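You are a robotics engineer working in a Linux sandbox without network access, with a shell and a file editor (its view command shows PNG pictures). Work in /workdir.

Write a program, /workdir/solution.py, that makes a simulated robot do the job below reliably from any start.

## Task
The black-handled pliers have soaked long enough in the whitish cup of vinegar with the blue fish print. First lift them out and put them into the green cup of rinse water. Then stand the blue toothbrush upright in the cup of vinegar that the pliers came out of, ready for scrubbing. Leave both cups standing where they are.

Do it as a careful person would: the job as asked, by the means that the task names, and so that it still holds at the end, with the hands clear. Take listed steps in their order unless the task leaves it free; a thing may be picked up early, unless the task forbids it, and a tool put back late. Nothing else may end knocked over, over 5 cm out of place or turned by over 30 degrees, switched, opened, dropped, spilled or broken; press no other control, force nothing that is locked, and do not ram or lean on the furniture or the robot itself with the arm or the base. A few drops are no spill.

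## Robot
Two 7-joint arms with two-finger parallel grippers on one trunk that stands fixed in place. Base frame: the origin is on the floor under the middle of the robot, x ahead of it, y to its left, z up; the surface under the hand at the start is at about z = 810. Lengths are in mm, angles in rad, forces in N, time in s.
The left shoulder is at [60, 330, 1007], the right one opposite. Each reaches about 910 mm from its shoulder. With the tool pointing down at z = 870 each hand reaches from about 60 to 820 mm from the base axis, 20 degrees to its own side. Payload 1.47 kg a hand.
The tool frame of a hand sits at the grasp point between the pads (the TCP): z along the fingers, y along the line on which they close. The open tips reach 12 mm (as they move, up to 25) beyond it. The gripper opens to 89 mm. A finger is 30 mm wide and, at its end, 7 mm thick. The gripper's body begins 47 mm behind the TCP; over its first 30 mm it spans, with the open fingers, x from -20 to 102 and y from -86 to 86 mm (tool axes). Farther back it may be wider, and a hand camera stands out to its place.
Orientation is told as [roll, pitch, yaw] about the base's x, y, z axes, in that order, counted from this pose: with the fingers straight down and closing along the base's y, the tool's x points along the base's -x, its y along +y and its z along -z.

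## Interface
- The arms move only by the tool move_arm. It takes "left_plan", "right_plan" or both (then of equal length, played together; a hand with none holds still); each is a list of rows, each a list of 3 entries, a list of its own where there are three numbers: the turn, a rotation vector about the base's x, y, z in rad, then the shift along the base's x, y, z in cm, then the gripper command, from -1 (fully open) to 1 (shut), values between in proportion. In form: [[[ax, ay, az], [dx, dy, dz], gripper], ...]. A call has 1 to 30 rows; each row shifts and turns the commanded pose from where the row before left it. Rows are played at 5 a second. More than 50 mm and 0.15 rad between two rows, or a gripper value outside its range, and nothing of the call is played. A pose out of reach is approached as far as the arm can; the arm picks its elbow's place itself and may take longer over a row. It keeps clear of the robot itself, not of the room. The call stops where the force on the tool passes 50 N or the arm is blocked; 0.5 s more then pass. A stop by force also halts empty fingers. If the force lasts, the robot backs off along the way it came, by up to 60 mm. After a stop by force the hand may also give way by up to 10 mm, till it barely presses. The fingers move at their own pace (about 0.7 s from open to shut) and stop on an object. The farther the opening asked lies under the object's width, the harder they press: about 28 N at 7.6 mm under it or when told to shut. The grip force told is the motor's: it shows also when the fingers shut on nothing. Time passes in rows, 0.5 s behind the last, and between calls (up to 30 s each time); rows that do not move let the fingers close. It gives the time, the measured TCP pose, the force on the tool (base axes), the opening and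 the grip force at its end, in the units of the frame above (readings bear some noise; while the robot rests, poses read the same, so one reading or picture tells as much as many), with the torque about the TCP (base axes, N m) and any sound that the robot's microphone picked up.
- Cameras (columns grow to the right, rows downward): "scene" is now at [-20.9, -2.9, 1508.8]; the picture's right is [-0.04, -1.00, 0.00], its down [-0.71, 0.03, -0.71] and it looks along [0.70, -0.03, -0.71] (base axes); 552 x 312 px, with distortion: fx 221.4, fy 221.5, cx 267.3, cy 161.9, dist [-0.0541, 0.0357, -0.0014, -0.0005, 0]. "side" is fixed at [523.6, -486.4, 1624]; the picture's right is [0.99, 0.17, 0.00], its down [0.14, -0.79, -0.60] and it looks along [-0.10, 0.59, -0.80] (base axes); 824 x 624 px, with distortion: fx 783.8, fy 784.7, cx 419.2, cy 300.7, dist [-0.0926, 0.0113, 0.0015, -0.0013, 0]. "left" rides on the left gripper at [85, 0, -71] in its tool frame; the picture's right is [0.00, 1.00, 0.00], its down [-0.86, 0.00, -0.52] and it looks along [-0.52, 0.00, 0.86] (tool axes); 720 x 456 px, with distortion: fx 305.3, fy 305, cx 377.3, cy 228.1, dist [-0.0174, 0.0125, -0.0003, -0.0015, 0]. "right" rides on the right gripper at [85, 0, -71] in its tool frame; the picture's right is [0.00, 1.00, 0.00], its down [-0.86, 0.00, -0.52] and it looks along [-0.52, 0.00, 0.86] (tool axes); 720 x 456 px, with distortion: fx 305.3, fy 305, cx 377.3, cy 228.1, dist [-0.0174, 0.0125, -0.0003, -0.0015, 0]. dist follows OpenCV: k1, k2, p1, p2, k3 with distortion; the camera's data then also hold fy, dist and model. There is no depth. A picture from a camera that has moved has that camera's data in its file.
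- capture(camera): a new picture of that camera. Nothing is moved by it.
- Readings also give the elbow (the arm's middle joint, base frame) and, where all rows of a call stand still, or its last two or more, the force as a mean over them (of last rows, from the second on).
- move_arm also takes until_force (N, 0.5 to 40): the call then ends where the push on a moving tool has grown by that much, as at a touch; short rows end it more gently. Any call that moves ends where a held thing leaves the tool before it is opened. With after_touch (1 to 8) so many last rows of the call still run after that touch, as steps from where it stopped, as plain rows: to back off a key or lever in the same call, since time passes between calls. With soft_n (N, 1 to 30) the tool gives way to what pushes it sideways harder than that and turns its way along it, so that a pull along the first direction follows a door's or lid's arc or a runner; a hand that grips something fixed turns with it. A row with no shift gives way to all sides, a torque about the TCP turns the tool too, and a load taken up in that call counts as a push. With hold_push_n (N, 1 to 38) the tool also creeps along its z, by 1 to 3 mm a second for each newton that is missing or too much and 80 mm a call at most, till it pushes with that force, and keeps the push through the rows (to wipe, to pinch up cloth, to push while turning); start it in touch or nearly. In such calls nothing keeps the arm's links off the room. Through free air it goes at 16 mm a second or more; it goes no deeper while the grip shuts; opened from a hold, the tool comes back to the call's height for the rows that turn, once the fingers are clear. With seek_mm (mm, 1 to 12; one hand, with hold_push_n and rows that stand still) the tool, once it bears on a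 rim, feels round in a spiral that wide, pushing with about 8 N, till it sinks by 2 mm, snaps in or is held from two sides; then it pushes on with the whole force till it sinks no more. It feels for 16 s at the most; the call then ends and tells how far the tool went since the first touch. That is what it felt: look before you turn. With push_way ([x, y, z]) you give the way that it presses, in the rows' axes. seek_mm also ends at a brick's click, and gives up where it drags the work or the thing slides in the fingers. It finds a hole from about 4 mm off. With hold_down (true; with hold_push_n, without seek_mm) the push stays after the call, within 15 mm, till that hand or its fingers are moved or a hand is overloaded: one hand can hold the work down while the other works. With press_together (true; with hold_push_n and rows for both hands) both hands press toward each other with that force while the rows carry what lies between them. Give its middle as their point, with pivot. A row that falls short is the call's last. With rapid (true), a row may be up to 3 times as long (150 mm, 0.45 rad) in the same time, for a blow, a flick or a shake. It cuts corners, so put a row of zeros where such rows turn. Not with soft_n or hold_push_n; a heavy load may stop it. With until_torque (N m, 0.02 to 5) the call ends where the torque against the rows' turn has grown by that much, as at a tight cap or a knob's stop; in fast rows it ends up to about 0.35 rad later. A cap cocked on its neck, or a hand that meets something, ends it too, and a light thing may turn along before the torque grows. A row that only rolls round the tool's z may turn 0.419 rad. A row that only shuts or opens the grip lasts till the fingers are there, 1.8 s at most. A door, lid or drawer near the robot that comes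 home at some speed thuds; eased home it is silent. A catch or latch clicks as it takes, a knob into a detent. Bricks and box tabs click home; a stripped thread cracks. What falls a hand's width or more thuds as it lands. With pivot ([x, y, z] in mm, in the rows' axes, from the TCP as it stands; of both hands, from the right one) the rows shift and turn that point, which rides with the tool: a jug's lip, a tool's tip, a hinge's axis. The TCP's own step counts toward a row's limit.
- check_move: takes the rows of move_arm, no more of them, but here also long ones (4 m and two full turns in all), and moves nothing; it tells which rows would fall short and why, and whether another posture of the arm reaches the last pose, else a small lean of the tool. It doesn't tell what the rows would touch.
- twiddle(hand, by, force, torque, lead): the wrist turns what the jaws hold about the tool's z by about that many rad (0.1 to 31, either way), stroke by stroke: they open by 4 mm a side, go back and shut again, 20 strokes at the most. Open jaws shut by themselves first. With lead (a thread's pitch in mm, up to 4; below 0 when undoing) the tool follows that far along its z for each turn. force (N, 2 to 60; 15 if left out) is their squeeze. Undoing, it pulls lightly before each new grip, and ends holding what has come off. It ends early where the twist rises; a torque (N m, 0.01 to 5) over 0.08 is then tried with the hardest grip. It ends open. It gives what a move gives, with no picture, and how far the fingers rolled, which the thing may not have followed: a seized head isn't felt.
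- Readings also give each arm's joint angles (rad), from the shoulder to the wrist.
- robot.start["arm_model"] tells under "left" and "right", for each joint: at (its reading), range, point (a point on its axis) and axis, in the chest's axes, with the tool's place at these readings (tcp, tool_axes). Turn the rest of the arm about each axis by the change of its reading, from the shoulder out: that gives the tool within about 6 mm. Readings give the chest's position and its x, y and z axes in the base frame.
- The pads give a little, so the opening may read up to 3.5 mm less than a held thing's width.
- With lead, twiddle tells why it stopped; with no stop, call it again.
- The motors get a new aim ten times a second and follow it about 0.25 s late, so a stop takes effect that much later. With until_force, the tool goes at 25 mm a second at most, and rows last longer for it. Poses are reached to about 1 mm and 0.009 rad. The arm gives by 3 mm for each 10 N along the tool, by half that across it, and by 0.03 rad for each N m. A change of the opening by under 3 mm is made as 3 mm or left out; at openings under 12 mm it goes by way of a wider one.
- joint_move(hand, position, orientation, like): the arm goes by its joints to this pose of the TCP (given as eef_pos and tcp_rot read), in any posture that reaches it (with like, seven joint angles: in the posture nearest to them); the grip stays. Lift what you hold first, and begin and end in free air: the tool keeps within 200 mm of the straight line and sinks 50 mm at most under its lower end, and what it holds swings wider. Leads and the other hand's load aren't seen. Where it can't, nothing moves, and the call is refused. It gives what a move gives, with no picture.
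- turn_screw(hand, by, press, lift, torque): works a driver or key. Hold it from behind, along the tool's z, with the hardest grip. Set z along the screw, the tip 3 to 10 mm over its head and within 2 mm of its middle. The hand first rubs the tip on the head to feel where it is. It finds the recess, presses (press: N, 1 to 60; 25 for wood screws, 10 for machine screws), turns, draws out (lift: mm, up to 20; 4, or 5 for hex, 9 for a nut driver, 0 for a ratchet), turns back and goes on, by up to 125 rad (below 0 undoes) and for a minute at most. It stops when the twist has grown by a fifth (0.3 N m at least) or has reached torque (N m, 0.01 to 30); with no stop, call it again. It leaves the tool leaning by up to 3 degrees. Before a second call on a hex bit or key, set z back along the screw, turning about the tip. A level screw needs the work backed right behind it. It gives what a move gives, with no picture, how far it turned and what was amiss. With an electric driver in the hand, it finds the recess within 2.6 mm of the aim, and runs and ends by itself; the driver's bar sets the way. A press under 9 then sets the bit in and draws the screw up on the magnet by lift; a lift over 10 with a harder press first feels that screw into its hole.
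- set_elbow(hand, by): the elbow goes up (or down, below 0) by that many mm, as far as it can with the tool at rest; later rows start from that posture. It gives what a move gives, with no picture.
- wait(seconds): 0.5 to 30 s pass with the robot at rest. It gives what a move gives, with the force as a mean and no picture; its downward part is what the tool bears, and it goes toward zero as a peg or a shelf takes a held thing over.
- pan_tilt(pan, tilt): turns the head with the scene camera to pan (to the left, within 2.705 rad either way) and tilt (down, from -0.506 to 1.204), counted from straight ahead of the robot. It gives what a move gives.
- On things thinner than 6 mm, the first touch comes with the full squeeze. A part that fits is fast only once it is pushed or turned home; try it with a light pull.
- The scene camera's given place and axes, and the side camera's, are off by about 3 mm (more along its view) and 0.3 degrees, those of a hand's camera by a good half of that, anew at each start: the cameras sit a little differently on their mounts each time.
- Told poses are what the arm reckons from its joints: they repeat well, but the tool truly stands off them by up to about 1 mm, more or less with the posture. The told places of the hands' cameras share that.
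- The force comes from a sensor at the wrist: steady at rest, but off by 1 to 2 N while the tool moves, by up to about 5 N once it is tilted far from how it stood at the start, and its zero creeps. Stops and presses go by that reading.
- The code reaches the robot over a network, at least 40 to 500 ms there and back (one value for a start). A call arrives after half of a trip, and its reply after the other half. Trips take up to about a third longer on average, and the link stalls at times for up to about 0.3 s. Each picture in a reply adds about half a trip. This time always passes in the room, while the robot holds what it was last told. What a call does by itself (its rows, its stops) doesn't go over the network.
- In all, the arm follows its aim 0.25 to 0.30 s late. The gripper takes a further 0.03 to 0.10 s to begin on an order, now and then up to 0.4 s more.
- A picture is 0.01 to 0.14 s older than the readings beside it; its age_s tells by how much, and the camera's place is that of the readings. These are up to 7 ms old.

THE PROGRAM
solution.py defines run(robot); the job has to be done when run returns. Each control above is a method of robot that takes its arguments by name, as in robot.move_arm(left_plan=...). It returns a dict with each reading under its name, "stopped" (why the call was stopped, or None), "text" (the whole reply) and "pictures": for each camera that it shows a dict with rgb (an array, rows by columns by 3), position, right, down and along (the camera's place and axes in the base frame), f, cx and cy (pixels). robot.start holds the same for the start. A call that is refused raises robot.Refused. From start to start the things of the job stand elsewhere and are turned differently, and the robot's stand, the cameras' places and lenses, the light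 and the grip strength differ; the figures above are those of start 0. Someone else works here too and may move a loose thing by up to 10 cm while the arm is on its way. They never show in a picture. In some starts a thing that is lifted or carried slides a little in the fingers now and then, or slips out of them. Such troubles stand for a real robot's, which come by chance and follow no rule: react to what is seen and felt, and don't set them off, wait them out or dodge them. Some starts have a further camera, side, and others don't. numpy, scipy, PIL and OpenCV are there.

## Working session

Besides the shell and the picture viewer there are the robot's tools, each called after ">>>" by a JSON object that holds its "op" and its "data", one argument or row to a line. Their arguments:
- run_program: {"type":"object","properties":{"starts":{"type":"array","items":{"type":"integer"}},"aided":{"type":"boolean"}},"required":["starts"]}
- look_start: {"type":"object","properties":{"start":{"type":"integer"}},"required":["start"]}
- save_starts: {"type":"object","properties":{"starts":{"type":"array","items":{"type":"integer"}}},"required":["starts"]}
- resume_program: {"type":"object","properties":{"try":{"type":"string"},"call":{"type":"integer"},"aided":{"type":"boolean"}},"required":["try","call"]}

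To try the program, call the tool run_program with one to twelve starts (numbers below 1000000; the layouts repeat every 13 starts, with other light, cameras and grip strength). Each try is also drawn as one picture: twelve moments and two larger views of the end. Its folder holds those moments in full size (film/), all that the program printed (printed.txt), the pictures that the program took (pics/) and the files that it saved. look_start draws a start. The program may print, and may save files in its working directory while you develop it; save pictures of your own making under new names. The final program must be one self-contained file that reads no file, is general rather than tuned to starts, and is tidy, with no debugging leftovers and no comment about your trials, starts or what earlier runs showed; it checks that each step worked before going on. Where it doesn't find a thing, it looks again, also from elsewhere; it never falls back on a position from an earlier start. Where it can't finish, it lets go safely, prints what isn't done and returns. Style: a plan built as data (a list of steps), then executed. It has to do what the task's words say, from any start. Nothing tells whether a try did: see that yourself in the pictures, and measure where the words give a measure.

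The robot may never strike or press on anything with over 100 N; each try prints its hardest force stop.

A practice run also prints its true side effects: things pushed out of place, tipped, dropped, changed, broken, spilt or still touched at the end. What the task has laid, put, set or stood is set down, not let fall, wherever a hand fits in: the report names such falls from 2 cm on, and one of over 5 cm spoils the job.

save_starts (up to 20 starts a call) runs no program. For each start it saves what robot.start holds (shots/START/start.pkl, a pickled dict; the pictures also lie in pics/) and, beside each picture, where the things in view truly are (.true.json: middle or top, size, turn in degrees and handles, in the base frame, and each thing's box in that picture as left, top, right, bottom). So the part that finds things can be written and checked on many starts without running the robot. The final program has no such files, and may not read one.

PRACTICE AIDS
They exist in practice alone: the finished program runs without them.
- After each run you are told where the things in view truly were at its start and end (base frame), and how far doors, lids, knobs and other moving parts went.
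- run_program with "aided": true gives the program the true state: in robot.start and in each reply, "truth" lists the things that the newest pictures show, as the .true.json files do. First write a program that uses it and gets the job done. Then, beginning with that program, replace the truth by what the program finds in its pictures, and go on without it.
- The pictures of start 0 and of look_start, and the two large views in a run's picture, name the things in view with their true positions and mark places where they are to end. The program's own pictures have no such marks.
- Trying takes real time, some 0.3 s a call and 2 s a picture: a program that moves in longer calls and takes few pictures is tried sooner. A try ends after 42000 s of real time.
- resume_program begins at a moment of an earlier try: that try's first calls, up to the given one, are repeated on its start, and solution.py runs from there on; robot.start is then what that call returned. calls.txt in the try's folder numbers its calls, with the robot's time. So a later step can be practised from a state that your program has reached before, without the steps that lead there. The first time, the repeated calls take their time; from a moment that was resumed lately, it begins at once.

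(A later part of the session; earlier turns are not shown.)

```bash
cd /workdir/dev; sed -n 420,760p part2.py
```

```text
            route = [self.travel_pose(arm, pose) for pose in corners[:1] + subdivide(corners, 400.0, 0.6)] + [goal]
            if max(arm.stretch(pose) for pose in route) < ARM_REACH:
                yield route

    def route_to(self, arm, poses):
        """A route to the first of the poses from which the arm can go on through the others, or None."""
        for route in islice(self.routes(arm, poses[0]), 12 if self.loaded(arm) else 3):
            if self.room(arm, subdivide(route[-2:], 25.0, 0.2), arm.opening, self.load) > 3.0 \
                    and arm.can_follow(route + poses[1:]):
                return route
        return None

    def travel(self, arm, route):
        if self.loaded(arm):
            arm.move(route, step=30.0, angle_step=0.11)
        else:
            arm.move(route)

    def go_to_first(self, arm, poses):
        """Travel to the first of these poses that the arm can reach. Tells whether there was one."""
        for pose in poses:
            route = self.route_to(arm, [pose])
            if route:
                self.travel(arm, route)
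                return True
        return False

    def rest(self, arm):
        pose = arm.rest_pose()
        if np.linalg.norm(arm.pose.place - pose.place) > 20.0:
            self.go_to_first(arm, [pose, replace(pose, yaw=arm.pose.yaw, tilt=0.0)])

    def take_arm(self, arm):
        """Put this arm to work, with the other out of its way."""
        self.arm = arm
        self.rest(self.idle_arm)

    def nearest_arms(self, place):
        return sorted(self.arms, key=lambda arm: np.linalg.norm(place - arm.shoulder) - 150.0 * (arm is self.arm))

    # ---- looking

    def views_from(self, choices):
        """Pictures, with the fingers wide open, from those of these poses that their arms can reach."""
        for arm, pose in choices:
            self.take_arm(arm)
            arm.open_to(FULL_OPENING)
            if self.go_to_first(arm, [pose]):
                yield arm.look()

    def views_of(self, target, stations=NEAR_STATIONS):
        """Pictures of a place, each from elsewhere."""
        return self.views_from((arm, arm.pose_to_see(target, back, height, swing * arm.sign))
                               for arm, (back, height, swing) in product(self.nearest_arms(target), stations))

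    def wide_views(self):
        """Pictures of the whole table, each from elsewhere."""
        return self.views_from((arm, arm.pose_to_see(np.array([x, y * arm.sign, TABLE]), 0.5 * x - 130.0, 450.0))
                               for arm, (x, y) in product(self.nearest_arms(self.arm.pose.place), WIDE_TARGETS))

    def see_cup(self, name, view):
        """Note where the picture shows the cup. Gives how far that is from where it was; None if unseen."""
        before = self.cups[name]
        cups = [cup for cup in find_cups(view, area_around(before, CUP_STRAY))
                if cup.green == (name == "rinse") and np.linalg.norm(cup.xy - before) < CUP_STRAY
                and (cup.green or apart(cup.xy, self.other_cups))]
        if not cups:
            return None
        self.cups[name] = max(cups, key=lambda cup: cup.score - np.linalg.norm(cup.xy - before) / 300).xy
        self.other_cups = [xy for xy in self.other_cups if apart(xy, self.cups.values())]
        shift = np.append(self.cups[name] - before, 0.0)
        for shape, lie in self.lies.items():
            if stands(lie) and np.linalg.norm(lie.foot[:2] - before) < RIM_RADIUS:
                self.lies[shape] = replace(lie, foot=lie.foot + shift)
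        return float(np.linalg.norm(shift))

    def see_cups(self, view, area):
        """Note where the picture shows the job's cups, and any others within the area."""
        for name in self.cups:
            self.see_cup(name, view)
        self.other_cups += [cup.xy for cup in find_cups(view, area)
                            if cup.score > 0.6 and apart(cup.xy, [*self.cups.values(), *self.other_cups])]

    def note(self, shape, lie, least=SEEN):
        seen = lie.score > least
        if seen:
            self.lies[shape] = lie
        return seen

    def see_in_cup(self, shape, name, view):
        if self.see_cup(name, view) is None:
            return False
        expected = [self.lies[shape]] if self.cup_of(shape) == name else []
        return self.note(shape, find_in_cup(shape, [view], self.cups[name], expected))

    def see_again(self, shape, view):
        """Look for the thing about where it was last seen."""
        name = self.cup_of(shape)
        if name:
            return self.see_in_cup(shape, name, view)
        area = area_around(self.lies[shape].at(80.0), 170.0)
        self.see_cups(view, area)
        return self.note(shape, find_lying(shape, view, area), SEEN_LYING)

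    def survey(self):
        """Find the green cup, the whitish cup with the pliers in it, and the toothbrush."""
        first = [arm.view(self.robot.start) for arm in self.arms]
        for view in chain(first, self.wide_views()):
            for cup in find_cups(view, WORK_AREA):
                if cup.green:
                    self.cups.setdefault("rinse", cup.xy)
                elif "vinegar" not in self.cups and self.note(PLIERS, find_in_cup(PLIERS, [view], cup.xy), 0.45):
                    self.cups["vinegar"] = cup.xy
                else:
                    self.other_cups.append(cup.xy)
            self.other_cups = [xy for xy in self.other_cups if apart(xy, self.cups.values())]
            if BRUSH not in self.lies:
                self.note(BRUSH, find_lying(BRUSH, view, WORK_AREA), 0.6)
            if len(self.cups) == 2 and BRUSH in self.lies:
                return
        if len(self.cups) < 2:
            raise Setback("the two cups were not both seen")

    def confirm(self, shape):
        """Look closely where the thing was last seen."""
        lie = self.lies[shape]
        target = np.append(lie.foot[:2], RIM) if stands(lie) else lie.at(80.0) + 60.0 * UP
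        if any(self.see_again(shape, view) for view in islice(self.views_of(target), 2)):
            return True
        del self.lies[shape]
        return False

    def look_into(self, shape, cup, looks):
        """Whether the thing shows in the cup in one of so many pictures from above."""
        views = self.views_of(np.append(self.cups[cup], RIM))
        return any(self.see_in_cup(shape, cup, view) for view in islice(views, looks))

    def find(self, shape):
        """Find the thing: where it was last seen, in either cup, or lying on the table."""
        if shape in self.lies and self.confirm(shape):
            return
        if any(self.look_into(shape, name, 1) for name in self.cups):
            return
        for view in self.wide_views():
            self.see_cups(view, WORK_AREA)
            if self.note(shape, find_lying(shape, view, WORK_AREA), SEEN_LYING) and self.confirm(shape):
                return
        raise Setback(f"the {shape.name} could not be found")

    # ---- choosing how

    def entries(self, arm, shape, held, cup, spare=0.0):
        """The yaws with which the arm could put the held thing into the cup, the best first, with their costs."""
        xy = self.cups[cup]
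        outward = azimuth(xy - arm.shoulder[:2]) + (np.pi if held.along[0] > 0 else 0.0)
        found = []
        for swing in np.arange(-90, 91, 15) * DEG:
            for yaw in arm.yaws(outward + swing):
                way = way_into_cup(shape, held, xy, yaw)
                stretch = max(arm.stretch(pose) for pose in way + [way[0].shifted(30.0 * UP)])
                room = self.room(arm, way, WORKING_OPENING, shape, cup) if stretch < ARM_REACH - spare else 0.0
                if room > 4.0 + spare:
                    wound = max(0.0, abs(yaw - arm.sign * 2.6) - 2.4)
                    found.append((abs(swing - 0.2 * arm.sign) + wound + max(0.0, 18.0 - room) / 6
                                  + max(0.0, stretch - 590.0) / 30, yaw))
        return sorted(found)

    def pose_of(self, lie, grasp):
        return grasp_pose(lie, grasp, self.cups.get(self.cup_round(lie)))

    def lift_poses(self, shape, lie, pose):
        return way_up(shape, lie, pose, self.cups.get(self.cup_round(lie)))

    def failures(self, lie, grasp):
        """How often much the same grasp has been tried on a thing that lay so."""
        return sum(old.arm is grasp.arm and abs(old.yaw - grasp.yaw) + abs(old.tilt - grasp.tilt) < 0.2
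                   and np.linalg.norm(hold_on(old_lie, old).point - hold_on(lie, grasp).point) < 10.0
                   for old, old_lie in self.tried)

    def grasp_choices(self, lie, holds, table_tilts):
        """All grasps by these holds that are worth a thought, each with a first cost."""
        for arm, side in product(self.arms, [sign * lie.axes[:, 1] for sign in (1, -1)[:len(holds)]]):
            grasp = Grasp(arm, 0.0, 0.0, holds, side)
            if stands(lie):
                outward = azimuth(lie.foot - arm.shoulder) + np.pi
                ways = [(abs(swing) / 120, outward + swing * DEG, tilt * DEG)
                        for swing, tilt in product(range(-75, 76, 25), (-10, -20, -30, -40))]
            else:
                along = azimuth(hold_on(lie, grasp).way)
                ways = [(0.3 * rank, along, tilt * DEG) for rank, tilt in enumerate(table_tilts)]
            for cost, angle, tilt in ways:
                for yaw in arm.yaws(angle):
                    grasp = grasp._replace(yaw=yaw, tilt=tilt)
                    failures = self.failures(lie, grasp)
                    wound = max(0.0, abs(yaw - arm.sign * 2.6) - 2.6)
                    if failures < 2:
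                        yield cost + wound + 0.3 * (arm is not self.arm) + 1.5 * failures, grasp

    def strain(self, arm, shape, poses, cup=None, spare=0.0):
        """A cost for going through the poses, which grows as room and reach run out; infinite without them."""
        stretch = max(arm.stretch(pose) for pose in poses)
        room = self.room(arm, poses, WORKING_OPENING, shape, cup) if stretch < ARM_REACH - spare else 0.0
        return max(0.0, 25.0 - room) / 8 + max(0.0, stretch - 600.0) / 30 if room > 8.0 + spare else np.inf

    def grasps(self, shape, lie, cup, spare=0.0):
        """The grasps that leave room for the hand and lead into the cup, the best first, each with its way on."""
        found = []
        for cost, grasp in self.grasp_choices(lie, MANNERS[shape].holds, MANNERS[shape].table_tilts):
            pose = self.pose_of(lie, grasp)
            up = self.lift_poses(shape, lie, pose)
            cost += self.strain(grasp.arm, shape, descent(pose) + up, self.cup_round(lie), spare)
            entries = self.entries(grasp.arm, shape, pose.grip_on(lie), cup, 7.0) if cost < np.inf else []
            if entries:
                shallow = (pose.carry(fingertip(8.0) * UP)[2] - RIM) / 3 if stands(lie) else 0.0
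                found.append((cost + entries[0][0] + shallow, grasp, up[-2:]))
        return [(grasp, onward) for _, grasp, onward in sorted(found, key=itemgetter(0))]

    def better_lies(self, shape, cup, views):
        """Lies on bare table in which the thing could be grasped with room to spare, the nearest first."""
        lie = self.lies[shape]
        outline = box_points((0,), np.array([-1, 0, 1]) * (shape.half_width + 8), np.linspace(-8, shape.length + 8, 24))
        moves = product(range(-160, 161, 40), range(-160, 161, 40), (0, -25, 25, -50, 50, -90, 90, -135, 135))
        for x, y, twist in sorted(moves, key=np.linalg.norm)[1:]:
            goal = nudged(lie, lie.at(shape.length / 2), np.array([x, y, 0.0]), twist * DEG * UP)
            points = goal.carry(outline)
            free = np.any([view.sample(view.cues["bare"], points) > 0.5 for view in views], axis=0)
            own = np.linalg.norm(points[:, None] - spine(shape, lie), axis=2).min(axis=1) < 14.0
            if (free | own).mean() > 0.96 and self.grasps(shape, goal, cup, 12.0):
                yield goal

    def shifting_grasps(self, shape, goal):
        """The grasps by which the lying thing could be shifted to the goal, the best first, each with its way on."""
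        lie, found = self.lies[shape], []
        least = min(self.gap_to_cups(shape, lie) - 1.5, 14.0)
        for hold in MANNERS[shape].shifting_holds:
            for cost, grasp in self.grasp_choices(lie, [hold], (-10, 0, -20, -30, 12, -45, 24)):
                pose = self.pose_of(lie, grasp)
                way = way_over_table(lie, pose, goal)
                path = subdivide(way[:2], 20.0, 0.15)
                cost += self.strain(grasp.arm, shape, descent(pose) + path + descent(way[-1]))
                held = pose.grip_on(lie)
                if cost < np.inf and all(self.gap_to_cups(shape, step.holding(held)) > least for step in path):
                    found.append((cost + abs(hold.point[2] - shape.length / 2) / 100, grasp, way))
        return [(grasp, onward) for _, grasp, onward in sorted(found, key=itemgetter(0))]

    # ---- the steps of a transfer

    def reach_over(self, shape, choices):
        """Bring an open hand over the thing for the first of these grasps that the arm can follow through."""
        lie = self.lies[shape]
        for grasp, onward in choices:
            self.take_arm(grasp.arm)
            self.arm.open_to(FULL_OPENING if stands(lie) else WORKING_OPENING)
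            route = self.route_to(self.arm, descent(self.pose_of(lie, grasp)) + onward)
            if route:
                self.grasp = grasp
                self.tried.append((grasp, lie))
                self.travel(self.arm, route)
                return True
        return False

    def make_room(self, shape, cup):
        """Shift a lying thing a little, to where the hand fits round its proper hold."""
        middle = self.lies[shape].at(shape.length / 2)
        views = list(islice(self.views_of(middle, HIGH_STATIONS), 2))
        for goal in islice(self.better_lies(shape, cup, views), 40):
            if self.reach_over(shape, self.shifting_grasps(shape, goal)[:3]):
                break
        else:
            raise Setback(f"there is no way to shift the {shape.name}")
        self.take(shape)
        self.cramped = False
        *over, down = way_over_table(self.lies.pop(shape), self.arm.pose, goal)
        if self.arm.move(over, step=5.0, angle_step=0.04, until_force=5.0):
            raise Setback(f"the {shape.name} met something on its way")
        self.arm.move([down], step=2.0, until_force=3.0)
        self.release(shape)

    def approach(self, shape, cup):
        self.cramped = not self.reach_over(shape, self.grasps(shape, self.lies[shape], cup)[:16])
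        if self.cramped:
            raise Setback(f"no grasp of the {shape.name} is in reach")

    def aim(self, shape, tolerance, may_be_hidden=False):
        """Look again and give the grasp's pose; the thing must still be within tolerance of where it was."""
        before = self.pose_of(self.lies[shape], self.grasp)
        if not self.see_again(shape, self.arm.look()) and not may_be_hidden:
            raise Setback(f"the {shape.name} did not show under the hand")
        pose = self.pose_of(self.lies[shape], self.grasp)
        if np.linalg.norm(pose.place - before.place) > tolerance or abs(pose.yaw - before.yaw) > tolerance * DEG:
            raise Setback(f"the place of the {shape.name} has changed")
        return pose

    def feel_through(self, shape, poses, force):
        """Bring the empty fingers slowly through the poses; they must meet nothing."""
        if self.arm.move(poses, step=5.0, until_force=force):
            raise Setback(f"the hand met something beside the {shape.name}")

    def reach_into_cup(self, shape, pose):
        arm = self.arm
        self.feel_through(shape, [pose.shifted(45.0 * UP), pose.shifted(32.0 * UP)], 4.0)
        pose = self.aim(shape, 10.0)
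        way = hold_on(self.lies[shape], self.grasp).way
        arm.grip(WORKING_OPENING)
        self.feel_through(shape, [pose.shifted(28.0 * way), pose], 3.0)
        moved = self.see_cup(self.cup_of(shape), arm.look())
        if moved is not None and moved > 6.0:
            raise Setback(f"the place of the {shape.name} has changed")

    def reach_to_table(self, shape, pose):
        arm = self.arm
        self.feel_through(shape, [pose.shifted(40.0 * UP), pose.shifted(22.0 * UP)], 4.0)
        pose = self.aim(shape, 10.0, may_be_hidden=self.cramped)
        self.feel_through(shape, [pose.shifted(18.0 * UP), pose.shifted(12.0 * UP)], 4.0)
        if arm.move([pose.shifted(-3.0 * UP)], step=1.5, until_force=3.0):
            touch = arm.pose.place[2] - pose.place[2]
            if touch > 2.0:
                raise Setback(f"the fingers met something beside the {shape.name}")
            pose = pose.shifted((touch + 0.4) * UP)
        arm.move([pose])
        self.aim(shape, 7.0, may_be_hidden=self.cramped)

    def take(self, shape):
        """Lower the fingers round the thing, looking on the way, and shut them softly."""
        pose = self.aim(shape, 25.0)
        reach = self.reach_into_cup if stands(self.lies[shape]) else self.reach_to_table
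        reach(shape, pose)
        self.arm.grip(19.0, 15.5, 12.2, 0.0)
        self.load, self.held = shape, self.arm.pose.grip_on(self.lies[shape])
        self.origin, self.stumbles = self.cup_of(shape), 0
        self.way_back = [self.arm.pose.shifted(60.0 * UP), self.arm.pose]
        self.check_load()

    def check_load(self):
        low, high = HELD_WIDTHS
        if not low < self.arm.opening < high:
            name = self.load.name
            self.load = None
            raise Setback(f"the fingers do not hold the {name}")

    def see_load(self):
```

```bash
cd /workdir/dev; sed -n 760,1010p part2.py; cat debug.py; cat fault.py
```

```text
    def see_load(self):
        """Look how the thing lies in the fingers now. Gives the picture."""
        self.check_load()
        pose, view = self.arm.pose, self.arm.look()
        lie = find_held(self.load, [view], pose.holding(self.held), pose.carry(20.0 * UP), pose.axes[:, 1])
        if lie.score > SEEN:
            self.held = pose.grip_on(lie)
        return view

    def lift(self, shape):
        way = self.lift_poses(shape, self.lies.pop(shape), self.arm.pose)
        self.way_back = way[::-1] + [self.arm.pose]
        self.arm.move(way[:1], step=6.0, angle_step=0.04)
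        self.arm.move(way[1:], step=18.0, angle_step=0.06)
        self.see_load()

    def draw_in(self, shape):
        """Bring a thing lifted near the table's edge in over the table, as far as the cups leave room."""
        arm, start = self.arm, self.arm.pose

        def room(pose):
            return min(self.room(arm, [pose], arm.opening, shape), self.gap_to_cups(shape, pose.holding(self.held)))

        wanted = min(INLAND - spine(shape, start.holding(self.held))[:, 0].min(), 180.0)
        least = min(room(start) - 1.5, 25.0)
        shifts = [(x, y) for x, y in product(np.arange(wanted, 20.0, -20.0), range(-150, 151, 30)) if abs(y) < 2 * x]
        for (x, y), share in product(sorted(shifts, key=lambda shift: 0.3 * abs(shift[1]) - shift[0]), (0.5, 0.0)):
            corner, goal = start.shifted((share * x, (1 - share) * y, 0.0)), start.shifted((x, y, 0.0))
            way = [corner, goal, self.travel_pose(arm, goal)]
            if max(arm.stretch(pose) for pose in way) < ARM_REACH - 10.0 and room(goal) > 25.0 \
                    and all(room(pose) > least for pose in subdivide([start] + way, 15.0, 1.0)) \
                    and arm.can_follow(way):
                self.travel(arm, [corner, goal])
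                return

    def watch(self, cup):
        """Have the idle hand's camera look at the cup from its own side."""
        arm, target = self.idle_arm, np.append(self.cups[cup], RIM)
        swing = wrap(-arm.sign * 62 * DEG - azimuth(target - arm.shoulder))
        poses = [arm.pose_to_see(target, back, 330.0, swing) for back in (400.0, 480.0)]
        self.go_to_first(arm, [pose for pose in poses if np.linalg.norm(pose.place - self.arm.pose.place) > 260.0])

    def carry(self, shape, cup):
        """Bring the thing, foot down, over the cup."""
        for _, yaw in self.entries(self.arm, shape, self.held, cup)[:10]:
            route = self.route_to(self.arm, way_into_cup(shape, self.held, self.cups[cup], yaw))
            if route:
                self.entry_yaw = yaw
                self.travel(self.arm, route)
                return
        raise Setback(f"the {cup} cup is out of reach with the {shape.name}")

    def look_from_behind(self):
        """A picture of what is under the hand, for which it draws back and returns."""
        arm, pose = self.arm, self.arm.pose
        back = pose.shifted(170.0 * unit((arm.shoulder - pose.place) * (1, 1, 0)))
        self.go_to_first(arm, [self.travel_pose(arm, back)])
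        view = arm.look()
        self.go_to_first(arm, [pose])
        return view

    def views_under_load(self, cup):
        """Pictures of the cup that the load hangs over, each from elsewhere."""
        yield self.see_load()
        yield self.idle_arm.look()
        self.watch(cup)
        yield self.idle_arm.look()
        yield self.look_from_behind()

    def aim_into(self, shape, cup, entered=False):
        """Look at the load and the cup. Gives the way into the cup as they are now.
        Once the load has entered the cup, the hands stay put to look, and the cup may be hidden."""
        sightings = (self.see_cup(cup, view) for view in islice(self.views_under_load(cup), 2 if entered else None))
        if next((moved for moved in sightings if moved is not None), 0.0 if entered else np.inf) > 25.0:
            raise Setback(f"the {cup} cup did not show where it was")
        return way_into_cup(shape, self.held, self.cups[cup], self.entry_yaw)

    def lower(self, shape, cup):
        """Lower the thing into the cup till its foot stands."""
        arm = self.arm
        for _ in range(4):
            over, within, *_ = self.aim_into(shape, cup)
            if np.linalg.norm(arm.pose.holding(self.held).foot - over.holding(self.held).foot) < 5.0:
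                break
            arm.move([over], step=15.0, angle_step=0.05)
        if arm.move([over, within], step=5.0, until_force=4.0):
            raise Setback(f"the {shape.name} met the rim")
        *_, down, leaning = self.aim_into(shape, cup, entered=True)
        if arm.move([down.shifted(35.0 * UP)], step=5.0, angle_step=0.05, until_force=4.0):
            raise Setback(f"the {shape.name} met the cup's wall")
        self.check_load()
        rise = max(least_rise(pose, self.cups[cup]) for pose in (down, leaning))
        if rise > 18.0:
            raise Setback(f"the grip on the {shape.name} is too low for the cup")
        if not arm.move([down.shifted(max(rise, 10.0) * UP)], step=4.0, until_force=3.0):
            arm.move([down.shifted(rise * UP)], step=1.0, until_force=2.5)
        rise = arm.pose.place[2] - down.place[2]
        if rise > 18.0:
            raise Setback(f"the {shape.name} stuck over the cup's floor")
        arm.move([leaning.shifted((rise + 0.5) * UP)], step=4.0, angle_step=0.03, until_force=4.0)

    def release(self, shape):
        arm = self.arm
        self.check_load()
        self.lies[shape] = arm.pose.holding(self.held)
        arm.grip(arm.opening + 4.0, arm.opening + 8.0, WORKING_OPENING)
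        self.load = None
        pose = arm.pose
        back = pose.shifted(-30.0 * pose.axes[:, 2] + 15.0 * UP)
        arm.move([back, self.travel_pose(arm, back)], step=20.0)

    def check_stands(self, shape, cup):
        """See from above that the thing stands in the cup."""
        if not self.look_into(shape, cup, 3):
            self.lies.pop(shape, None)
            raise Setback(f"the {shape.name} did not show in the {cup} cup")

    def clear_hands(self):
        for arm in self.arms:
            self.rest(arm)

    # ---- setbacks

    def rise_clear(self):
        """Get the working hand up and clear; it keeps what it holds, and opens if it holds nothing."""
        arm = self.arm
        if not HELD_WIDTHS[0] < arm.opening < HELD_WIDTHS[1]:
            self.load = None
        if not self.load and arm.command > 0.9:
            arm.grip(min(arm.opening + 24.0, FULL_OPENING))
        pose = arm.pose
        top = self.travel_pose(arm, pose)
        while arm.stretch(top) > ARM_REACH and top.place[2] > pose.place[2] + 10.0:
            top = top.shifted(-10.0 * UP)
        arm.move([top], step=20.0)

    def put_back(self, by_sight=True):
        """Set the load down where it was taken: into its cup by sight, or else by feel along the way it came."""
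        shape, arm = self.load, self.arm
        if self.origin and by_sight:
            self.carry(shape, self.origin)
            self.lower(shape, self.origin)
        else:
            if not self.go_to_first(arm, self.way_back[:1]):
                raise Setback(f"there is no way back for the {shape.name}")
            arm.move(self.way_back[1:], step=5.0, until_force=6.0)
        self.release(shape)

    def recover(self):
        """Make ready for another try: with the same grip at first, then with a new one."""
        self.rise_clear()
        self.stumbles += 1
        if self.load and self.stumbles > 2:
            self.cramped = True
            self.put_back()

    def give_up(self):
        """Set down what is held and take the hands clear."""
        for by_sight in (True, True, False, False):
            with suppress(Setback):
                self.rise_clear()
                if self.load:
                    self.put_back(by_sight)
                self.clear_hands()
                return


# ---------------------------------------------------------------- the plan

# A step runs if it is needed. After a setback the plan goes on at the step named for an empty or a holding hand.
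Step = namedtuple("Step", "words action arguments needed tries again_empty again_holding")


def always(job):
    return True


def transfer_steps(shape, cup):
    """The steps that bring a thing into a cup, each with the steps to go back to after a setback."""
    name = shape.name
    find, carry = f"find the {name}", f"carry the {name} over the {cup} cup"

    def not_there(job):
        return job.cup_of(shape) != cup

    def cramped(job):
        return job.cramped and not job.cup_of(shape)

    def off_table(job):
        return job.load is shape and not job.origin

    steps = [
        (find, Job.find, (shape,), always, 3),
        (f"make room round the {name}", Job.make_room, (shape, cup), cramped, 5),
        (f"reach over the {name}", Job.approach, (shape, cup), not_there, 6),
        (f"grasp the {name}", Job.take, (shape,), not_there, 8),
        (f"lift the {name}", Job.lift, (shape,), not_there, 8),
        (f"bring the {name} in from the table's edge", Job.draw_in, (shape,), off_table, 8),
        (carry, Job.carry, (shape, cup), not_there, 10),
        (f"lower the {name} into the {cup} cup", Job.lower, (shape, cup), not_there, 8),
        (f"let go of the {name}", Job.release, (shape,), lambda job: job.load is shape, 4),
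        (f"check the {name} in the {cup} cup", Job.check_stands, (shape, cup), always, 4),
    ]
    return [Step(*step, again_empty=find, again_holding=carry) for step in steps]


def build_plan():
    survey, clear = "find the cups", "take the hands clear"
    pliers, brush = transfer_steps(PLIERS, "rinse"), transfer_steps(BRUSH, "vinegar")
    return [Step(survey, Job.survey, (), always, 3, survey, survey),
            *pliers,
            *brush,
            pliers[-1]._replace(words="check the pliers once more"),
            Step(clear, Job.clear_hands, (), always, 3, clear, clear)]


def execute(plan, job):
    """Work through the plan. Gives the steps that are left undone."""
    position = {step.words: index for index, step in enumerate(plan)}
    setbacks = Counter()
    index = 0
    while index < len(plan):
        step = plan[index]
        try:
            if step.needed(job):
                step.action(job, *step.arguments)
            index += 1
        except Setback as setback:
            print(f"{step.words}: {setback}")
            setbacks[index] += 1
            with suppress(Setback):
                job.recover()
            if setbacks[index] >= step.tries:
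                return plan[index:]
            index = position[step.again_holding if job.load else step.again_empty]
    return []


def run(robot):
    job = Job(robot)
    undone = execute(build_plan(), job)
    if undone:
        job.give_up()
        print("Not done: " + "; ".join(step.words for step in undone))
    else:
        print("The pliers are in the rinse cup and the toothbrush stands in the vinegar cup.")


import pickle as _pk
np.set_printoptions(precision=1, suppress=True)
_log = open('log.txt', 'w')
def L(*a): print(*a, file=_log, flush=True)
def _lie(l): return f'foot{l.foot} lean {np.arccos(np.clip(l.along[2],-1,1))/DEG:.0f} az {azimuth(l.along)/DEG:.0f} s{l.score:.2f}'
class _Proxy:
    def __init__(s, r): s.r = r; s.start = r.start; s.Refused = r.Refused; s.n = 0; s.seen = {}; s.last = r.start
    def _t(s, r):
        return ' '.join(f"{t['name'][:6]}{t['centre']}y{t['yaw']:.0f}t{t['tilt']}".replace('.0','').replace(' ','') for t in r.get('truth', []) if t['name'] in ('long-nose pliers', 'blue toothbrush', 'rinse cup', 'fish print cup'))
    def _c(s, r):
        o = []
        for t in r.get('truth', []):
            if t['name'] in ('long-nose pliers', 'blue toothbrush', 'rinse cup', 'fish print cup'):
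                x = f"{t['name'][:4]}{t['centre']}y{t['yaw']:.0f}t{t['tilt']}".replace('.0','').replace(' ','')
                if s.seen.get(t['name']) != x: o.append(x)
                s.seen[t['name']] = x
        return ' '.join(o)
    def move_arm(s, **k):
        s.n += 1; r = s.r.move_arm(**k); h = 'left' if 'left_plan' in k else 'right'; s.last = r
        extra = [l for l in r['text'].split('\n') if not l.startswith(('left_', 'right_', 'chest', 'head', 'clock')) and 'joints allow' not in l]
        L(f"  {s.n} t{r['clock']} {h[0]} rows {len(k[h+'_plan'])} {r[h+'_eef_pos']} F{r[h+'_force']} w{r[h+'_width']} E{r[h+'_elbow']} R{r[h+'_tcp_rot']} ", s._c(r), ' '.join(extra)[:110])
        return r
    def check_move(s, **k):
        s.n += 1; r = s.r.check_move(**k)
        if 'short' in r['text']: L(f'  {s.n} check', r['text'][:170])
        return r
    def capture(s, **k):
        s.n += 1; r = s.r.capture(**k); L(f"  {s.n} capture {k['camera']}", s._c(r))
        p = dict(r['pictures'][k['camera']]); del p['rgb']; p['opening'] = s.last.get(k['camera'] + '_width'); p['truth'] = r.get('truth')
        _pk.dump(p, open(f'c{s.n:03d}_{k["camera"]}.pkl', 'wb'))
        return r
    def __getattr__(s, n): return getattr(s.r, n)
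def _wrapf(name, fmt):
    f = globals()[name]
    def g(*a, **k):
        r = f(*a, **k); L('    ' + name, fmt(r)); return r
    globals()[name] = g
for _n in ('find_in_cup', 'find_lying', 'find_held'): _wrapf(_n, _lie)
_fc = find_cups
def find_cups(*a):
    r = _fc(*a)
    if r: L('    cups', ' '.join(f"{'G' if c.green else 'W'}{c.xy}{c.score:.2f}" for c in r))
    return r
def _wrapm(name):
    f = getattr(Job, name)
    def g(job, *a, **k):
        L('==', name, *[getattr(x, 'name', x) for x in a if isinstance(x, (Shape, str))])
        try: r = f(job, *a, **k)
        except Setback as e: L('!! SETBACK', e); raise
        if name in ('approach','make_room') and job.grasp: L('   grasp', job.grasp.arm.side, round(job.grasp.yaw / DEG), round(job.grasp.tilt / DEG), job.grasp.side, job.grasp.holds[0].point)
        if name == 'take': L('   pose', np.round(job.arm.pose.angles / DEG), 'held foot', job.held.foot, 'top', job.held.at(job.load.length))
        if name == 'carry': L('   entry', round(job.entry_yaw / DEG), round(job.arm.pose.tilt / DEG))
        return r
    setattr(Job, name, g)
for _n in 'survey find approach take lift draw_in carry lower release check_stands clear_hands recover give_up watch put_back make_room'.split():
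    if hasattr(Job, _n): _wrapm(_n)
_run = run
def run(robot): _run(_Proxy(robot))

FAULT = __FAULT__
_carry = Job.carry
_done = set()
def _faulty(job, shape, cup):
    if shape.name in FAULT and shape.name not in _done:
        _done.add(shape.name); arm = job.arm
        rng = np.random.default_rng(int(abs(job.robot.start['left_eef_pos'][0]) * 10))
        yaw = job.entries(arm, shape, job.held, cup)[0][1]
        route = job.route_to(arm, way_into_cup(shape, job.held, job.cups[cup], yaw))
        path = subdivide([arm.pose] + route, 20.0, 0.1)
        far = [i for i, p in enumerate(path) if min(np.linalg.norm(spine(shape, p.holding(job.held))[:, :2] - xy, axis=1).min() for xy in job.cups.values()) > 60]
        if shape is PLIERS:
            v = job.cups['vinegar']
            for _ in range(500):
                xy = v + rng.uniform(-200, 200, 2)
                if 470 < xy[0] < 640 and min(np.linalg.norm(xy - c) for c in job.cups.values()) > 150: break
            goal = hanging(job.held, np.append(xy, RIM + 25), arm.pose.yaw + rng.uniform(-0.5, 0.5))
            job.go_to_first(arm, [goal]); arm.move([goal.shifted(-FAULT[shape.name] * UP)])
        else:
            arm.move(path[:far[int(rng.uniform(0.4, 1) * len(far))] + 1])
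        arm.grip(30.0, 30.0, 30.0); arm.grip(0.0)
        raise Setback('forced drop')
    _carry(job, shape, cup)
Job.carry = _faulty
```

```bash
cd /workdir/dev; cat part1.py
```

```text
"""Move the pliers from the vinegar cup to the rinse cup, then stand the blue toothbrush in the vinegar.

The hands' cameras find the cups by their rims, and the pliers and the toothbrush by fitting their outlines.
build_plan() lists the steps; execute() works through them and goes back where one did not work out.
Lengths are in mm, angles in rad, and places in the robot's base frame unless a name says otherwise.
"""
from collections import Counter, namedtuple
from contextlib import suppress
from dataclasses import dataclass, replace
from itertools import chain, islice, product
from operator import itemgetter

import cv2
import numpy as np
from scipy.ndimage import map_coordinates
from scipy.optimize import least_squares, minimize
from scipy.spatial.transform import Rotation

DEG = np.pi / 180
UP = np.array([0.0, 0.0, 1.0])

# ---------------------------------------------------------------- the things and the robot

TABLE = 810.0
WORK_AREA = (220.0, 960.0, -560.0, 600.0)       # x from, x to, y from, y to
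RIM = TABLE + 134.0
CUP_FLOOR = TABLE + 4.0
RIM_RADIUS = 44.6                               # to the middle of the rim
FLOOR_RADIUS = 28.0

TOOL_DOWN = np.diag([-1.0, 1.0, -1.0])          # the tool's axes at roll = pitch = yaw = 0
CAMERA_IN_TOOL = np.array([85.0, 0.0, -71.0])
CAMERA_AXES_IN_TOOL = np.array([[0.0, 1.0, 0.0], [-0.856, 0.0, -0.517], [-0.517, 0.0, 0.856]])
FULL_OPENING = 88.8
PAD_HALF_WIDTH = 15.0


@dataclass(frozen=True, eq=False)
class Shape:
    """A long thing, drawn as rows of balls: z runs from its foot to its top, y across its width."""
    name: str
    length: float
    half_width: float
    cue: str                                    # the colour by which it is told
    balls: np.ndarray                           # x, y, z, radius
    flanks: np.ndarray                          # points beside it, where that colour is absent
    vague: np.ndarray                           # balls over parts that may or may not show that colour


def ball_row(zs, ys, radii, count):
    """Evenly spaced balls along a line that is given by its y and radius at a few z."""
    z = np.linspace(zs[0], zs[-1], count)
    return np.c_[np.zeros(count), np.interp(z, zs, ys), z, np.interp(z, zs, radii)]


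def make_shape(name, length, half_width, cue, rows, vague=np.zeros((0, 4))):
    balls = np.vstack(rows)
    beside = np.outer(balls[:, 3] + 5.0, [0, 1, 0])
    flanks = np.vstack([balls[:, :3] + beside, balls[:, :3] - beside])
    return Shape(name, length, half_width, cue, balls, flanks, vague)


HANDLE_Z = (85, 95, 106, 117, 127, 137, 147, 158.3)
HANDLE_Y = np.array([13.8, 20.0, 25.7, 28.5, 29.1, 28.5, 26.8, 24.9])
PLIERS = make_shape("pliers", 162.0, 33.0, "black",
                    [ball_row(HANDLE_Z, side * HANDLE_Y, np.linspace(4.9, 4.5, 8), 24) for side in (1, -1)],
                    vague=ball_row((20, 70), (0, 0), (5, 10), 8))
BRUSH = make_shape("toothbrush", 188.0, 7.5, "blue",
                   [ball_row((29.5, 62, 80, 92), [0] * 4, (7.2, 7.4, 6.5, 5.2), 18)])

Cup = namedtuple("Cup", "xy green score")


@dataclass(frozen=True, eq=False)
class Lie:
    """How a long thing lies: its foot, its axes (columns), and how well that fits the pictures."""
    foot: np.ndarray
    axes: np.ndarray
    score: float = 0.0

    @property
    def along(self):
        return self.axes[:, 2]

    def at(self, distance):
        return self.foot + distance * self.along

    def carry(self, points):
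        return points @ self.axes.T + self.foot


def unit(vector):
    return vector / np.linalg.norm(vector, axis=-1, keepdims=True)


def heading(angle):
    return np.stack([np.cos(angle), np.sin(angle), np.zeros_like(angle)], axis=-1)


def azimuth(vector):
    return float(np.arctan2(vector[1], vector[0]))


def wrap(angle):
    return (angle + np.pi) % (2 * np.pi) - np.pi


def turn(vector):
    return Rotation.from_rotvec(vector).as_matrix()


def axes_from(along, across):
    """Right-handed axes with z along and y as near to across as can be."""
    z = unit(along)
    x = unit(np.cross(across, z))
    return np.stack([x, np.cross(z, x), z], axis=-1)


def fingertip(opening):
    """How far the fingertips reach beyond the TCP: they swing on 55 mm links."""
    return np.sqrt(55.0 ** 2 - (opening / 2 - 8.9) ** 2) - 30.0


# ---------------------------------------------------------------- pictures


class View:
    """A picture from a hand's camera, with the fingers left out."""

    def __init__(self, picture, opening, camera_shift=np.zeros(3)):
        self.axes = np.array([picture["right"], picture["down"], picture["along"]], float)
        self.place = np.array(picture["position"], float) + camera_shift @ self.axes
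        self.focal = np.array([picture["f"], picture.get("fy", picture["f"])], float)
        self.middle = np.array([picture["cx"], picture["cy"]], float)
        self.dist = np.array(picture.get("dist", np.zeros(5)), float)
        rgb = cv2.GaussianBlur(np.asarray(picture["rgb"], np.float32), (0, 0), 0.7)
        self.free = np.ones(rgb.shape[:2], np.float32)
        self.blank_fingers(opening, camera_shift)
        self.rgb = rgb / self.white_of(rgb[self.free > 0][::7])
        red, green, blue = np.moveaxis(self.rgb, 2, 0)
        total = red + green + blue + 0.15
        self.grey, level = self.rgb.mean(axis=2), self.rgb.max(axis=2)
        self.tone = self.grey + 1.5 * np.maximum(green - red, 0.0)      # both cups' rims are bright in this
        ground = cv2.morphologyEx(cv2.GaussianBlur(level, (0, 0), 2.0), cv2.MORPH_CLOSE, np.ones((41, 41), np.uint8))
        self.telling = {"black": self.free * (ground > 0.45), "blue": self.free}
        self.cues = {
            "black": np.clip((0.70 - level / (ground + 1e-3)) / 0.16, 0, 1),
            "blue": np.clip(((blue - (red + green) / 2) / total - 0.045) / 0.07, 0, 1),
            "green": np.clip((np.minimum(green - red, 3 * (green - blue) + 0.12) / total - 0.015) / 0.025, 0, 1),
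            "bare": (cv2.medianBlur(self.rgb.min(axis=2), 5) > 0.77) * self.free,
        }

    @staticmethod
    def white_of(pixels):
        """The colour of the bright, plain parts of a picture, by which light and cast are evened out."""
        level = pixels.mean(axis=1)
        low, high = np.percentile(level, [60, 97])
        return np.median(pixels[(level >= low) & (level <= high)], axis=0) + 1e-3

    def blank_fingers(self, opening, camera_shift):
        tip, inner = fingertip(opening), opening / 2
        pad = [(inner, tip), (inner + 7, tip), (inner + 7, tip - 50), (inner, tip - 50)]
        finger = [(inner + 6, tip - 3), (inner + 13, tip - 13), (inner + 14, tip - 50), (inner + 6, tip - 56)]
        links = [(inner + 4, tip - 39), (inner + 16, tip - 39), (inner + 50, tip - 70), (inner + 30, -60), (12, -50)]
        hidden = np.zeros(self.free.shape, np.uint8)
        for side, (half, outline) in product((1, -1), ((PAD_HALF_WIDTH, pad), (10.0, finger), (12.0, links))):
            corners = np.array([(x, side * y, z) for x in (-half, half) for y, z in outline])
            pixels = self.project_from_tool(corners, camera_shift)
            cv2.fillConvexPoly(hidden, cv2.convexHull(pixels.astype(np.int32)), 1)
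        self.free[cv2.dilate(hidden, cv2.getStructuringElement(cv2.MORPH_ELLIPSE, (11, 11))) > 0] = 0

    def lens(self, points):
        xy = np.clip(points[..., :2] / np.maximum(points[..., 2:], 1e-3), -2.0, 2.0)
        x, y = xy[..., 0], xy[..., 1]
        k1, k2, p1, p2, k3 = self.dist
        r2 = x * x + y * y
        bent = xy * (1 + r2 * (k1 + r2 * (k2 + r2 * k3)))[..., None]
        bent += np.stack([2 * p1 * x * y + p2 * (r2 + 2 * x * x), p1 * (r2 + 2 * y * y) + 2 * p2 * x * y], axis=-1)
        return bent * self.focal + self.middle

    def project(self, points):
        return self.lens((points - self.place) @ self.axes.T)

    def project_from_tool(self, points, camera_shift):
        return self.lens((points - CAMERA_IN_TOOL) @ CAMERA_AXES_IN_TOOL.T - camera_shift)

    def pixels_per_mm(self, points):
        return self.focal[0] / np.maximum((points - self.place) @ self.axes[2], 20.0)

    def sample(self, image, points):
        """The image's values at these points of the room; zero outside the picture."""
        pixels = self.project(points)
        return map_coordinates(image, [pixels[..., 1], pixels[..., 0]], order=1)

    def shows(self, points):
        return self.sample(self.free, points) > 0.99


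def simplex_search(cost, start, size):
    simplex = start + np.vstack([np.zeros(len(start)), size * np.eye(len(start))])
    return minimize(cost, start, method="Nelder-Mead", options={"initial_simplex": simplex, "xatol": 0.03}).x


def measure_camera_shift(view, opening):
    """How far, in its own axes, the camera sits off its told place: found from the edges of the dark fingers."""
    tip, inner = fingertip(opening), opening / 2
    edge = [((-13.5, inner, tip - back), (-1, 0, 0)) for back in np.linspace(6, 40, 14)]
    edge += [((x, inner, tip - 2.0), (0, 0, 1)) for x in np.linspace(-9, 11, 10)]
    edge += [((13.5, inner + y, tip), (0.7, 0, 0.7)) for y in np.linspace(3, 7, 6)]
    points, outward = (np.vstack([part, np.multiply(part, (1, -1, 1))]) for part in zip(*edge))
    shift = np.zeros(3)
    for blur, gap in ((3.0, 2.5), (0.7, 0.8)):
        grey = cv2.GaussianBlur(np.minimum(view.grey, 0.55), (0, 0), blur)

        def cost(shift):
            pixels = view.project_from_tool(np.stack([points + gap * outward, points - gap * outward]), shift)
            outside, inside = map_coordinates(grey, [pixels[..., 1], pixels[..., 0]], order=1)
            return (inside - outside).mean() + 1e-4 * shift @ shift

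        shift = simplex_search(cost, shift, 1.0)
    return shift


def plane_grid(area, height, step):
    x, y = np.meshgrid(np.arange(area[0], area[1], step), np.arange(area[2], area[3], step), indexing="ij")
    return np.stack([x, y, np.full_like(x, height)], axis=-1)


def area_around(xy, reach):
    return xy[0] - reach, xy[0] + reach, xy[1] - reach, xy[1] + reach


def peaks(image, least, spacing, count):
    """The indices of the highest peaks of an image."""
    top = (image >= cv2.dilate(image, np.ones((spacing, spacing), np.uint8))) & (image > least)
    return sorted(zip(*np.nonzero(top)), key=lambda index: -image[index])[:count]


# ---------------------------------------------------------------- finding the cups

SPOKES = heading(np.linspace(0, 2 * np.pi, 90, endpoint=False))


def ring_votes(view, grid, step):
    """For each place of the grid, how well the picture's edges run round it at the rim's radius."""
    blur = max(0.5, 0.4 * step * float(np.median(view.pixels_per_mm(grid[::8, ::8]))))
    flat = view.sample(cv2.GaussianBlur(view.tone, (0, 0), min(blur, 3.0)), grid)
    shown = cv2.erode(view.shows(grid).astype(np.float32), np.ones((3, 3), np.uint8))
    dx, dy = np.gradient(flat)
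    weight = shown / (dx * dx + dy * dy + 0.012 ** 2)
    half = int(RIM_RADIUS / step) + 4
    x, y = np.mgrid[-half:half + 1, -half:half + 1] * step
    band = np.exp(-0.5 * ((np.hypot(x, y) - RIM_RADIUS) / 2.0) ** 2)
    band /= band.sum()
    angle = 2 * np.arctan2(y, x)
    pairs = (((dx * dx - dy * dy) * weight, band * np.cos(angle)), (2 * dx * dy * weight, band * np.sin(angle)))
    return sum(cv2.filter2D(image.astype(np.float32), -1, kernel, borderType=cv2.BORDER_CONSTANT)
               for image, kernel in pairs)


def fit_rim(view, xy):
    """The cup whose rim, a thin bright ring, lies near xy; None if too little of one shows."""
    scale = float(view.pixels_per_mm(np.append(xy, RIM)))
    tone = cv2.GaussianBlur(view.tone, (0, 0), max(0.4, 0.7 * scale))
    gap = max(3.5, 2.4 / scale)
    shown = view.shows(np.append(xy, RIM) + RIM_RADIUS * SPOKES)
    if shown.mean() < 0.45:
        return None

    def ridge(x):
        radii = RIM_RADIUS + x[2] + np.array([-gap, 0, gap])
        inside, ring, outside = view.sample(tone, np.append(x[:2], RIM) + radii[:, None, None] * SPOKES[shown])
        return np.tanh((ring - inside) / 0.08), np.tanh((ring - outside) / 0.08)

    def cost(x):
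        inner, outer = ridge(x)
        return 0.01 * x[2] ** 2 - (inner + outer).mean()

    best = simplex_search(cost, np.append(xy, 0.0), 1.5)
    inner, outer = ridge(best)
    brim = np.append(best[:2], RIM) + (RIM_RADIUS - np.array([0.0, 3.0, 6.0]))[:, None, None] * SPOKES[shown]
    green = float(view.sample(view.cues["green"], brim).mean()) > 0.35
    return Cup(best[:2], green, float((inner + outer).mean() / 2))


def apart(xy, others):
    """Whether a cup at xy is none of the cups at these other places."""
    return all(np.linalg.norm(xy - other) > 70.0 for other in others)


def find_cups(view, area):
    """The cups that stand in the area, the clearest first."""
    step = 1.5
    grid = plane_grid(np.array(area) + 55.0 * np.array([-1, 1, -1, 1]), RIM, step)
    votes = ring_votes(view, grid, step)
    cups = [fit_rim(view, grid[index][:2]) for index in peaks(votes, 0.2, 9, 8)]
    found = []
    for cup in sorted((cup for cup in cups if cup and cup.score > 0.42), key=lambda cup: -cup.score):
        if apart(cup.xy, [other.xy for other in found]):
            found.append(cup)
    return found


# ---------------------------------------------------------------- finding the pliers and the toothbrush


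def best_guesses(shape, views, feet, axes, count):
    """Of many guessed lies, the few that show the thing's colour on it and not beside it."""
    scores = np.zeros(len(feet))
    for view in views:
        blur = max(0.5, 1.5 * float(view.pixels_per_mm(feet.mean(axis=0) + 100 * axes[:, :, 2].mean(axis=0))))
        cue = cv2.GaussianBlur(view.cues[shape.cue] * view.telling[shape.cue], (0, 0), min(blur, 5.0))
        for points, weight in ((shape.balls[::2, :3], 1.0), (shape.flanks[::2], -0.7)):
            scores += weight * view.sample(cue, np.einsum("nij,kj->nki", axes, points) + feet[:, None]).mean(axis=1)
    chosen = []
    for index in np.argsort(-scores)[:200]:
        guess = Lie(feet[index], axes[index])
        if all(np.abs(guess.carry(shape.balls[:, :3]) - other.carry(shape.balls[:, :3])).max() > 12
               for other in chosen):
            chosen.append(guess)
        if len(chosen) == count:
            break
    return chosen


def outline_depth(shape, lie, view, pixels):
    """How deep, in mm, each pixel lies within the thing's outline in the picture; negative outside."""
    centres = lie.carry(shape.balls[:, :3])
    offsets = (pixels[:, None, :] - view.project(centres)).astype(np.float32)
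    distances = np.sqrt((offsets * offsets).sum(axis=2)) / view.pixels_per_mm(centres)
    return (shape.balls[:, 3] - distances).max(axis=1)


def pixels_near(shape, lie, view, margin):
    """A sample of the pixels on and round the thing, and how much of its colour each shows."""
    near = np.zeros(view.free.shape, np.uint8)
    for balls, extra, value in ((shape.balls, margin, 1), (shape.vague, 0.0, 0)):
        centres = lie.carry(balls[:, :3])
        for pixel, radius in zip(view.project(centres), (balls[:, 3] + extra) * view.pixels_per_mm(centres)):
            cv2.circle(near, (int(pixel[0]), int(pixel[1])), int(radius) + 1, value, -1)
    rows, columns = np.nonzero(near * view.telling[shape.cue])
    keep = np.random.default_rng(0).permutation(len(rows))[:1200]
    return np.c_[columns[keep], rows[keep]].astype(float), view.cues[shape.cue][rows[keep], columns[keep]]


def fit_outline(shape, views, lie_of, spread, extra=None):
    """Lay the thing's outline over its colour. lie_of maps offsets, of about this spread, to a lie."""
    spread = np.array(spread, float)
    x = np.zeros(len(spread))
    for margin, softness in ((10.0, 1.8), (5.0, 0.7)):
        samples = [(view, *pixels_near(shape, lie_of(x * spread), view, margin)) for view in views]

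        def drawn(lie):
            return [0.5 + 0.5 * np.tanh(outline_depth(shape, lie, view, pixels) / (2 * softness))
                    for view, pixels, _ in samples]

        def misfit(x):
            lie = lie_of(x * spread)
            parts = [(picture - cue) * 12 / np.sqrt(len(cue) + 1) for picture, (_, _, cue) in zip(drawn(lie), samples)]
            return np.concatenate(parts + [0.25 * x] + ([extra(lie)] if extra else []))

        def slopes(x):
            here = misfit(x)
            return np.stack([(misfit(x + step) - here) / 0.01 for step in 0.01 * np.eye(len(x))], axis=1)

        x = least_squares(misfit, x, slopes, max_nfev=15, ftol=1e-3).x
    lie = lie_of(x * spread)
    scores = []
    for picture, (view, _, cue) in zip(drawn(lie), samples):
        shown = view.sample(view.telling[shape.cue], lie.carry(shape.balls[:, :3])).mean()
        overlap = np.minimum(picture, cue).sum() / (np.maximum(picture, cue).sum() + 1e-6)
        scores.append(overlap * min(1.0, shown / 0.6))
    return replace(lie, score=float(min(scores)))


def nudged(lie, pivot, shift, twist):
    """The lie, turned about the pivot and shifted."""
    rotation = turn(twist)
    return Lie(pivot + shift + rotation @ (lie.foot - pivot), rotation @ lie.axes)


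def best_of(lies, enough=0.74):
    """The lie with the highest score; the search ends at one that is good enough."""
    best = Lie(np.zeros(3), np.eye(3))
    for lie in lies:
        best = max(best, lie, key=lambda lie: lie.score)
        if best.score > enough:
            break
    return best


def find_in_cup(shape, views, xy, expected=()):
    """The best lie of the thing standing on its foot in the cup at xy."""
    floor = np.append(xy, CUP_FLOOR)
    feet = np.vstack([np.zeros(3), 21.0 * heading(np.arange(8) * np.pi / 4)])
    mouths = plane_grid((-40, 41, -40, 41), RIM - CUP_FLOOR, 5.0).reshape(-1, 3)
    spins = heading(np.arange(12) * np.pi / 12) if shape is PLIERS else heading(np.zeros(1))
    foot, mouth, spin = (array[index.ravel()] for array, index in
                         zip((feet, mouths, spins), np.indices((len(feet), len(mouths), len(spins)))))
    sides = np.array([mouth + side * shape.half_width * spin for side in (1, -1)])
    widest = np.linalg.norm(sides[..., :2], axis=2).max(axis=0)
    leans = (widest < RIM_RADIUS + 3) & (widest > RIM_RADIUS - 8)
    guesses = best_guesses(shape, views, floor + foot[leans], axes_from((mouth - foot)[leans], spin[leans]), 3)

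    def standing(lie):
        mouth = lie.at((RIM - lie.foot[2]) / max(lie.along[2], 0.3))
        astray = np.linalg.norm([lie.foot[:2] - xy, mouth[:2] - xy], axis=1) - (FLOOR_RADIUS, RIM_RADIUS)
        return np.append(np.maximum(astray, 0.0), lie.foot[2] - CUP_FLOOR) / 4

    return best_of(fit_outline(shape, views, lambda x, guess=guess: nudged(guess, guess.at(120), x[:3], x[3:]),
                               [6, 6, 6, 0.12, 0.12, 0.2], standing) for guess in chain(expected, guesses))


def lying(middle, angle, distance):
    """The flat lie with this heading that has the point at this distance from its foot at middle."""
    along = heading(angle)
    return Lie(middle - distance * along, axes_from(along, np.cross(UP, along)))


def neck_contrast(view, lie):
    """How clearly a pale strip, the toothbrush's neck, runs on from the blue grip, farther than its butt does."""
    line = lie.at(np.arange(120.0, 166.0, 2.0)[:, None])
    middle, left, right = (view.sample(view.rgb[..., 2], line + y * lie.axes[:, 1]) for y in (0, 8.5, -8.5))
    shown = view.shows(line)
    return float(np.median((middle - np.maximum(left, right))[shown])) if shown.sum() > 5 else 0.0


def shows_bands(view, lie):
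    """Whether both of the pliers' orange bands show where the handles begin."""
    patch = plane_grid((72, 90, 0, 24), 0.0, 1.5).reshape(-1, 3)[:, ::-1]
    orange = view.rgb[..., 0] - view.rgb[..., 2]
    return all(view.sample(orange, lie.carry(patch * (1, side, 1))).max() > 0.25 for side in (1, -1))


def find_lying(shape, view, area):
    """The best lie of the thing flat on the table within the area."""
    step, height = 2.5, TABLE + 5.0
    centre = float(shape.balls[:, 2].mean())
    grid = plane_grid(np.array(area) + 60.0 * np.array([-1, 1, -1, 1]), height, step)
    cue = cv2.GaussianBlur(view.sample(view.cues[shape.cue] * view.telling[shape.cue], grid), (0, 0), 0.7)
    angles = np.arange(0, 2 * np.pi, np.pi / 24)
    votes = []
    for angle in angles:
        kernel = np.zeros((49, 49), np.float32)
        for points, weight in ((shape.balls[:, :3], 1.0), (shape.flanks, -1.0)):
            cells = np.round(lying(np.zeros(3), angle, centre).carry(points)[:, :2] / step).astype(int) + 24
            np.add.at(kernel, tuple(cells.T), weight / len(points))
        votes.append(cv2.filter2D(cue, -1, kernel, borderType=cv2.BORDER_CONSTANT))
    votes = np.array(votes)
    lies = []
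    for index in peaks(votes.max(axis=0), 0.3, 15, 4):
        angle = angles[votes[:, index[0], index[1]].argmax()]
        ends = [fit_outline(shape, [view],
                            lambda x, way=way: lying(grid[index] + (x[0], x[1], 0), way + x[2], centre), [12, 12, 0.2])
                for way in (angle, angle + np.pi)]
        if shape is BRUSH:
            lies.append(max(ends, key=lambda lie: lie.score + neck_contrast(view, lie)))
        else:
            lies += [lie for lie in ends if shows_bands(view, lie)]
    return best_of(lies, 1.0)


def find_held(shape, views, expected, pivot, closing):
    """The best lie of a thing in the fingers, which may have slid, or swung about the closing line."""
    tries = [nudged(expected, pivot, np.zeros(3), swing * DEG * closing) for swing in range(-90, 91, 3)]
    feet, axes = np.array([lie.foot for lie in tries]), np.array([lie.axes for lie in tries])
    guesses = best_guesses(shape, views, feet, axes, 1)
    frame = axes_from(expected.along, closing)
    return best_of(fit_outline(shape, views, lambda x, guess=guess: nudged(guess, pivot, frame @ x[:3], frame @ x[3:]),
                               [0.7, 0.3, 1.5, 0.008, 0.2, 0.04]) for guess in [expected] + guesses)
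```

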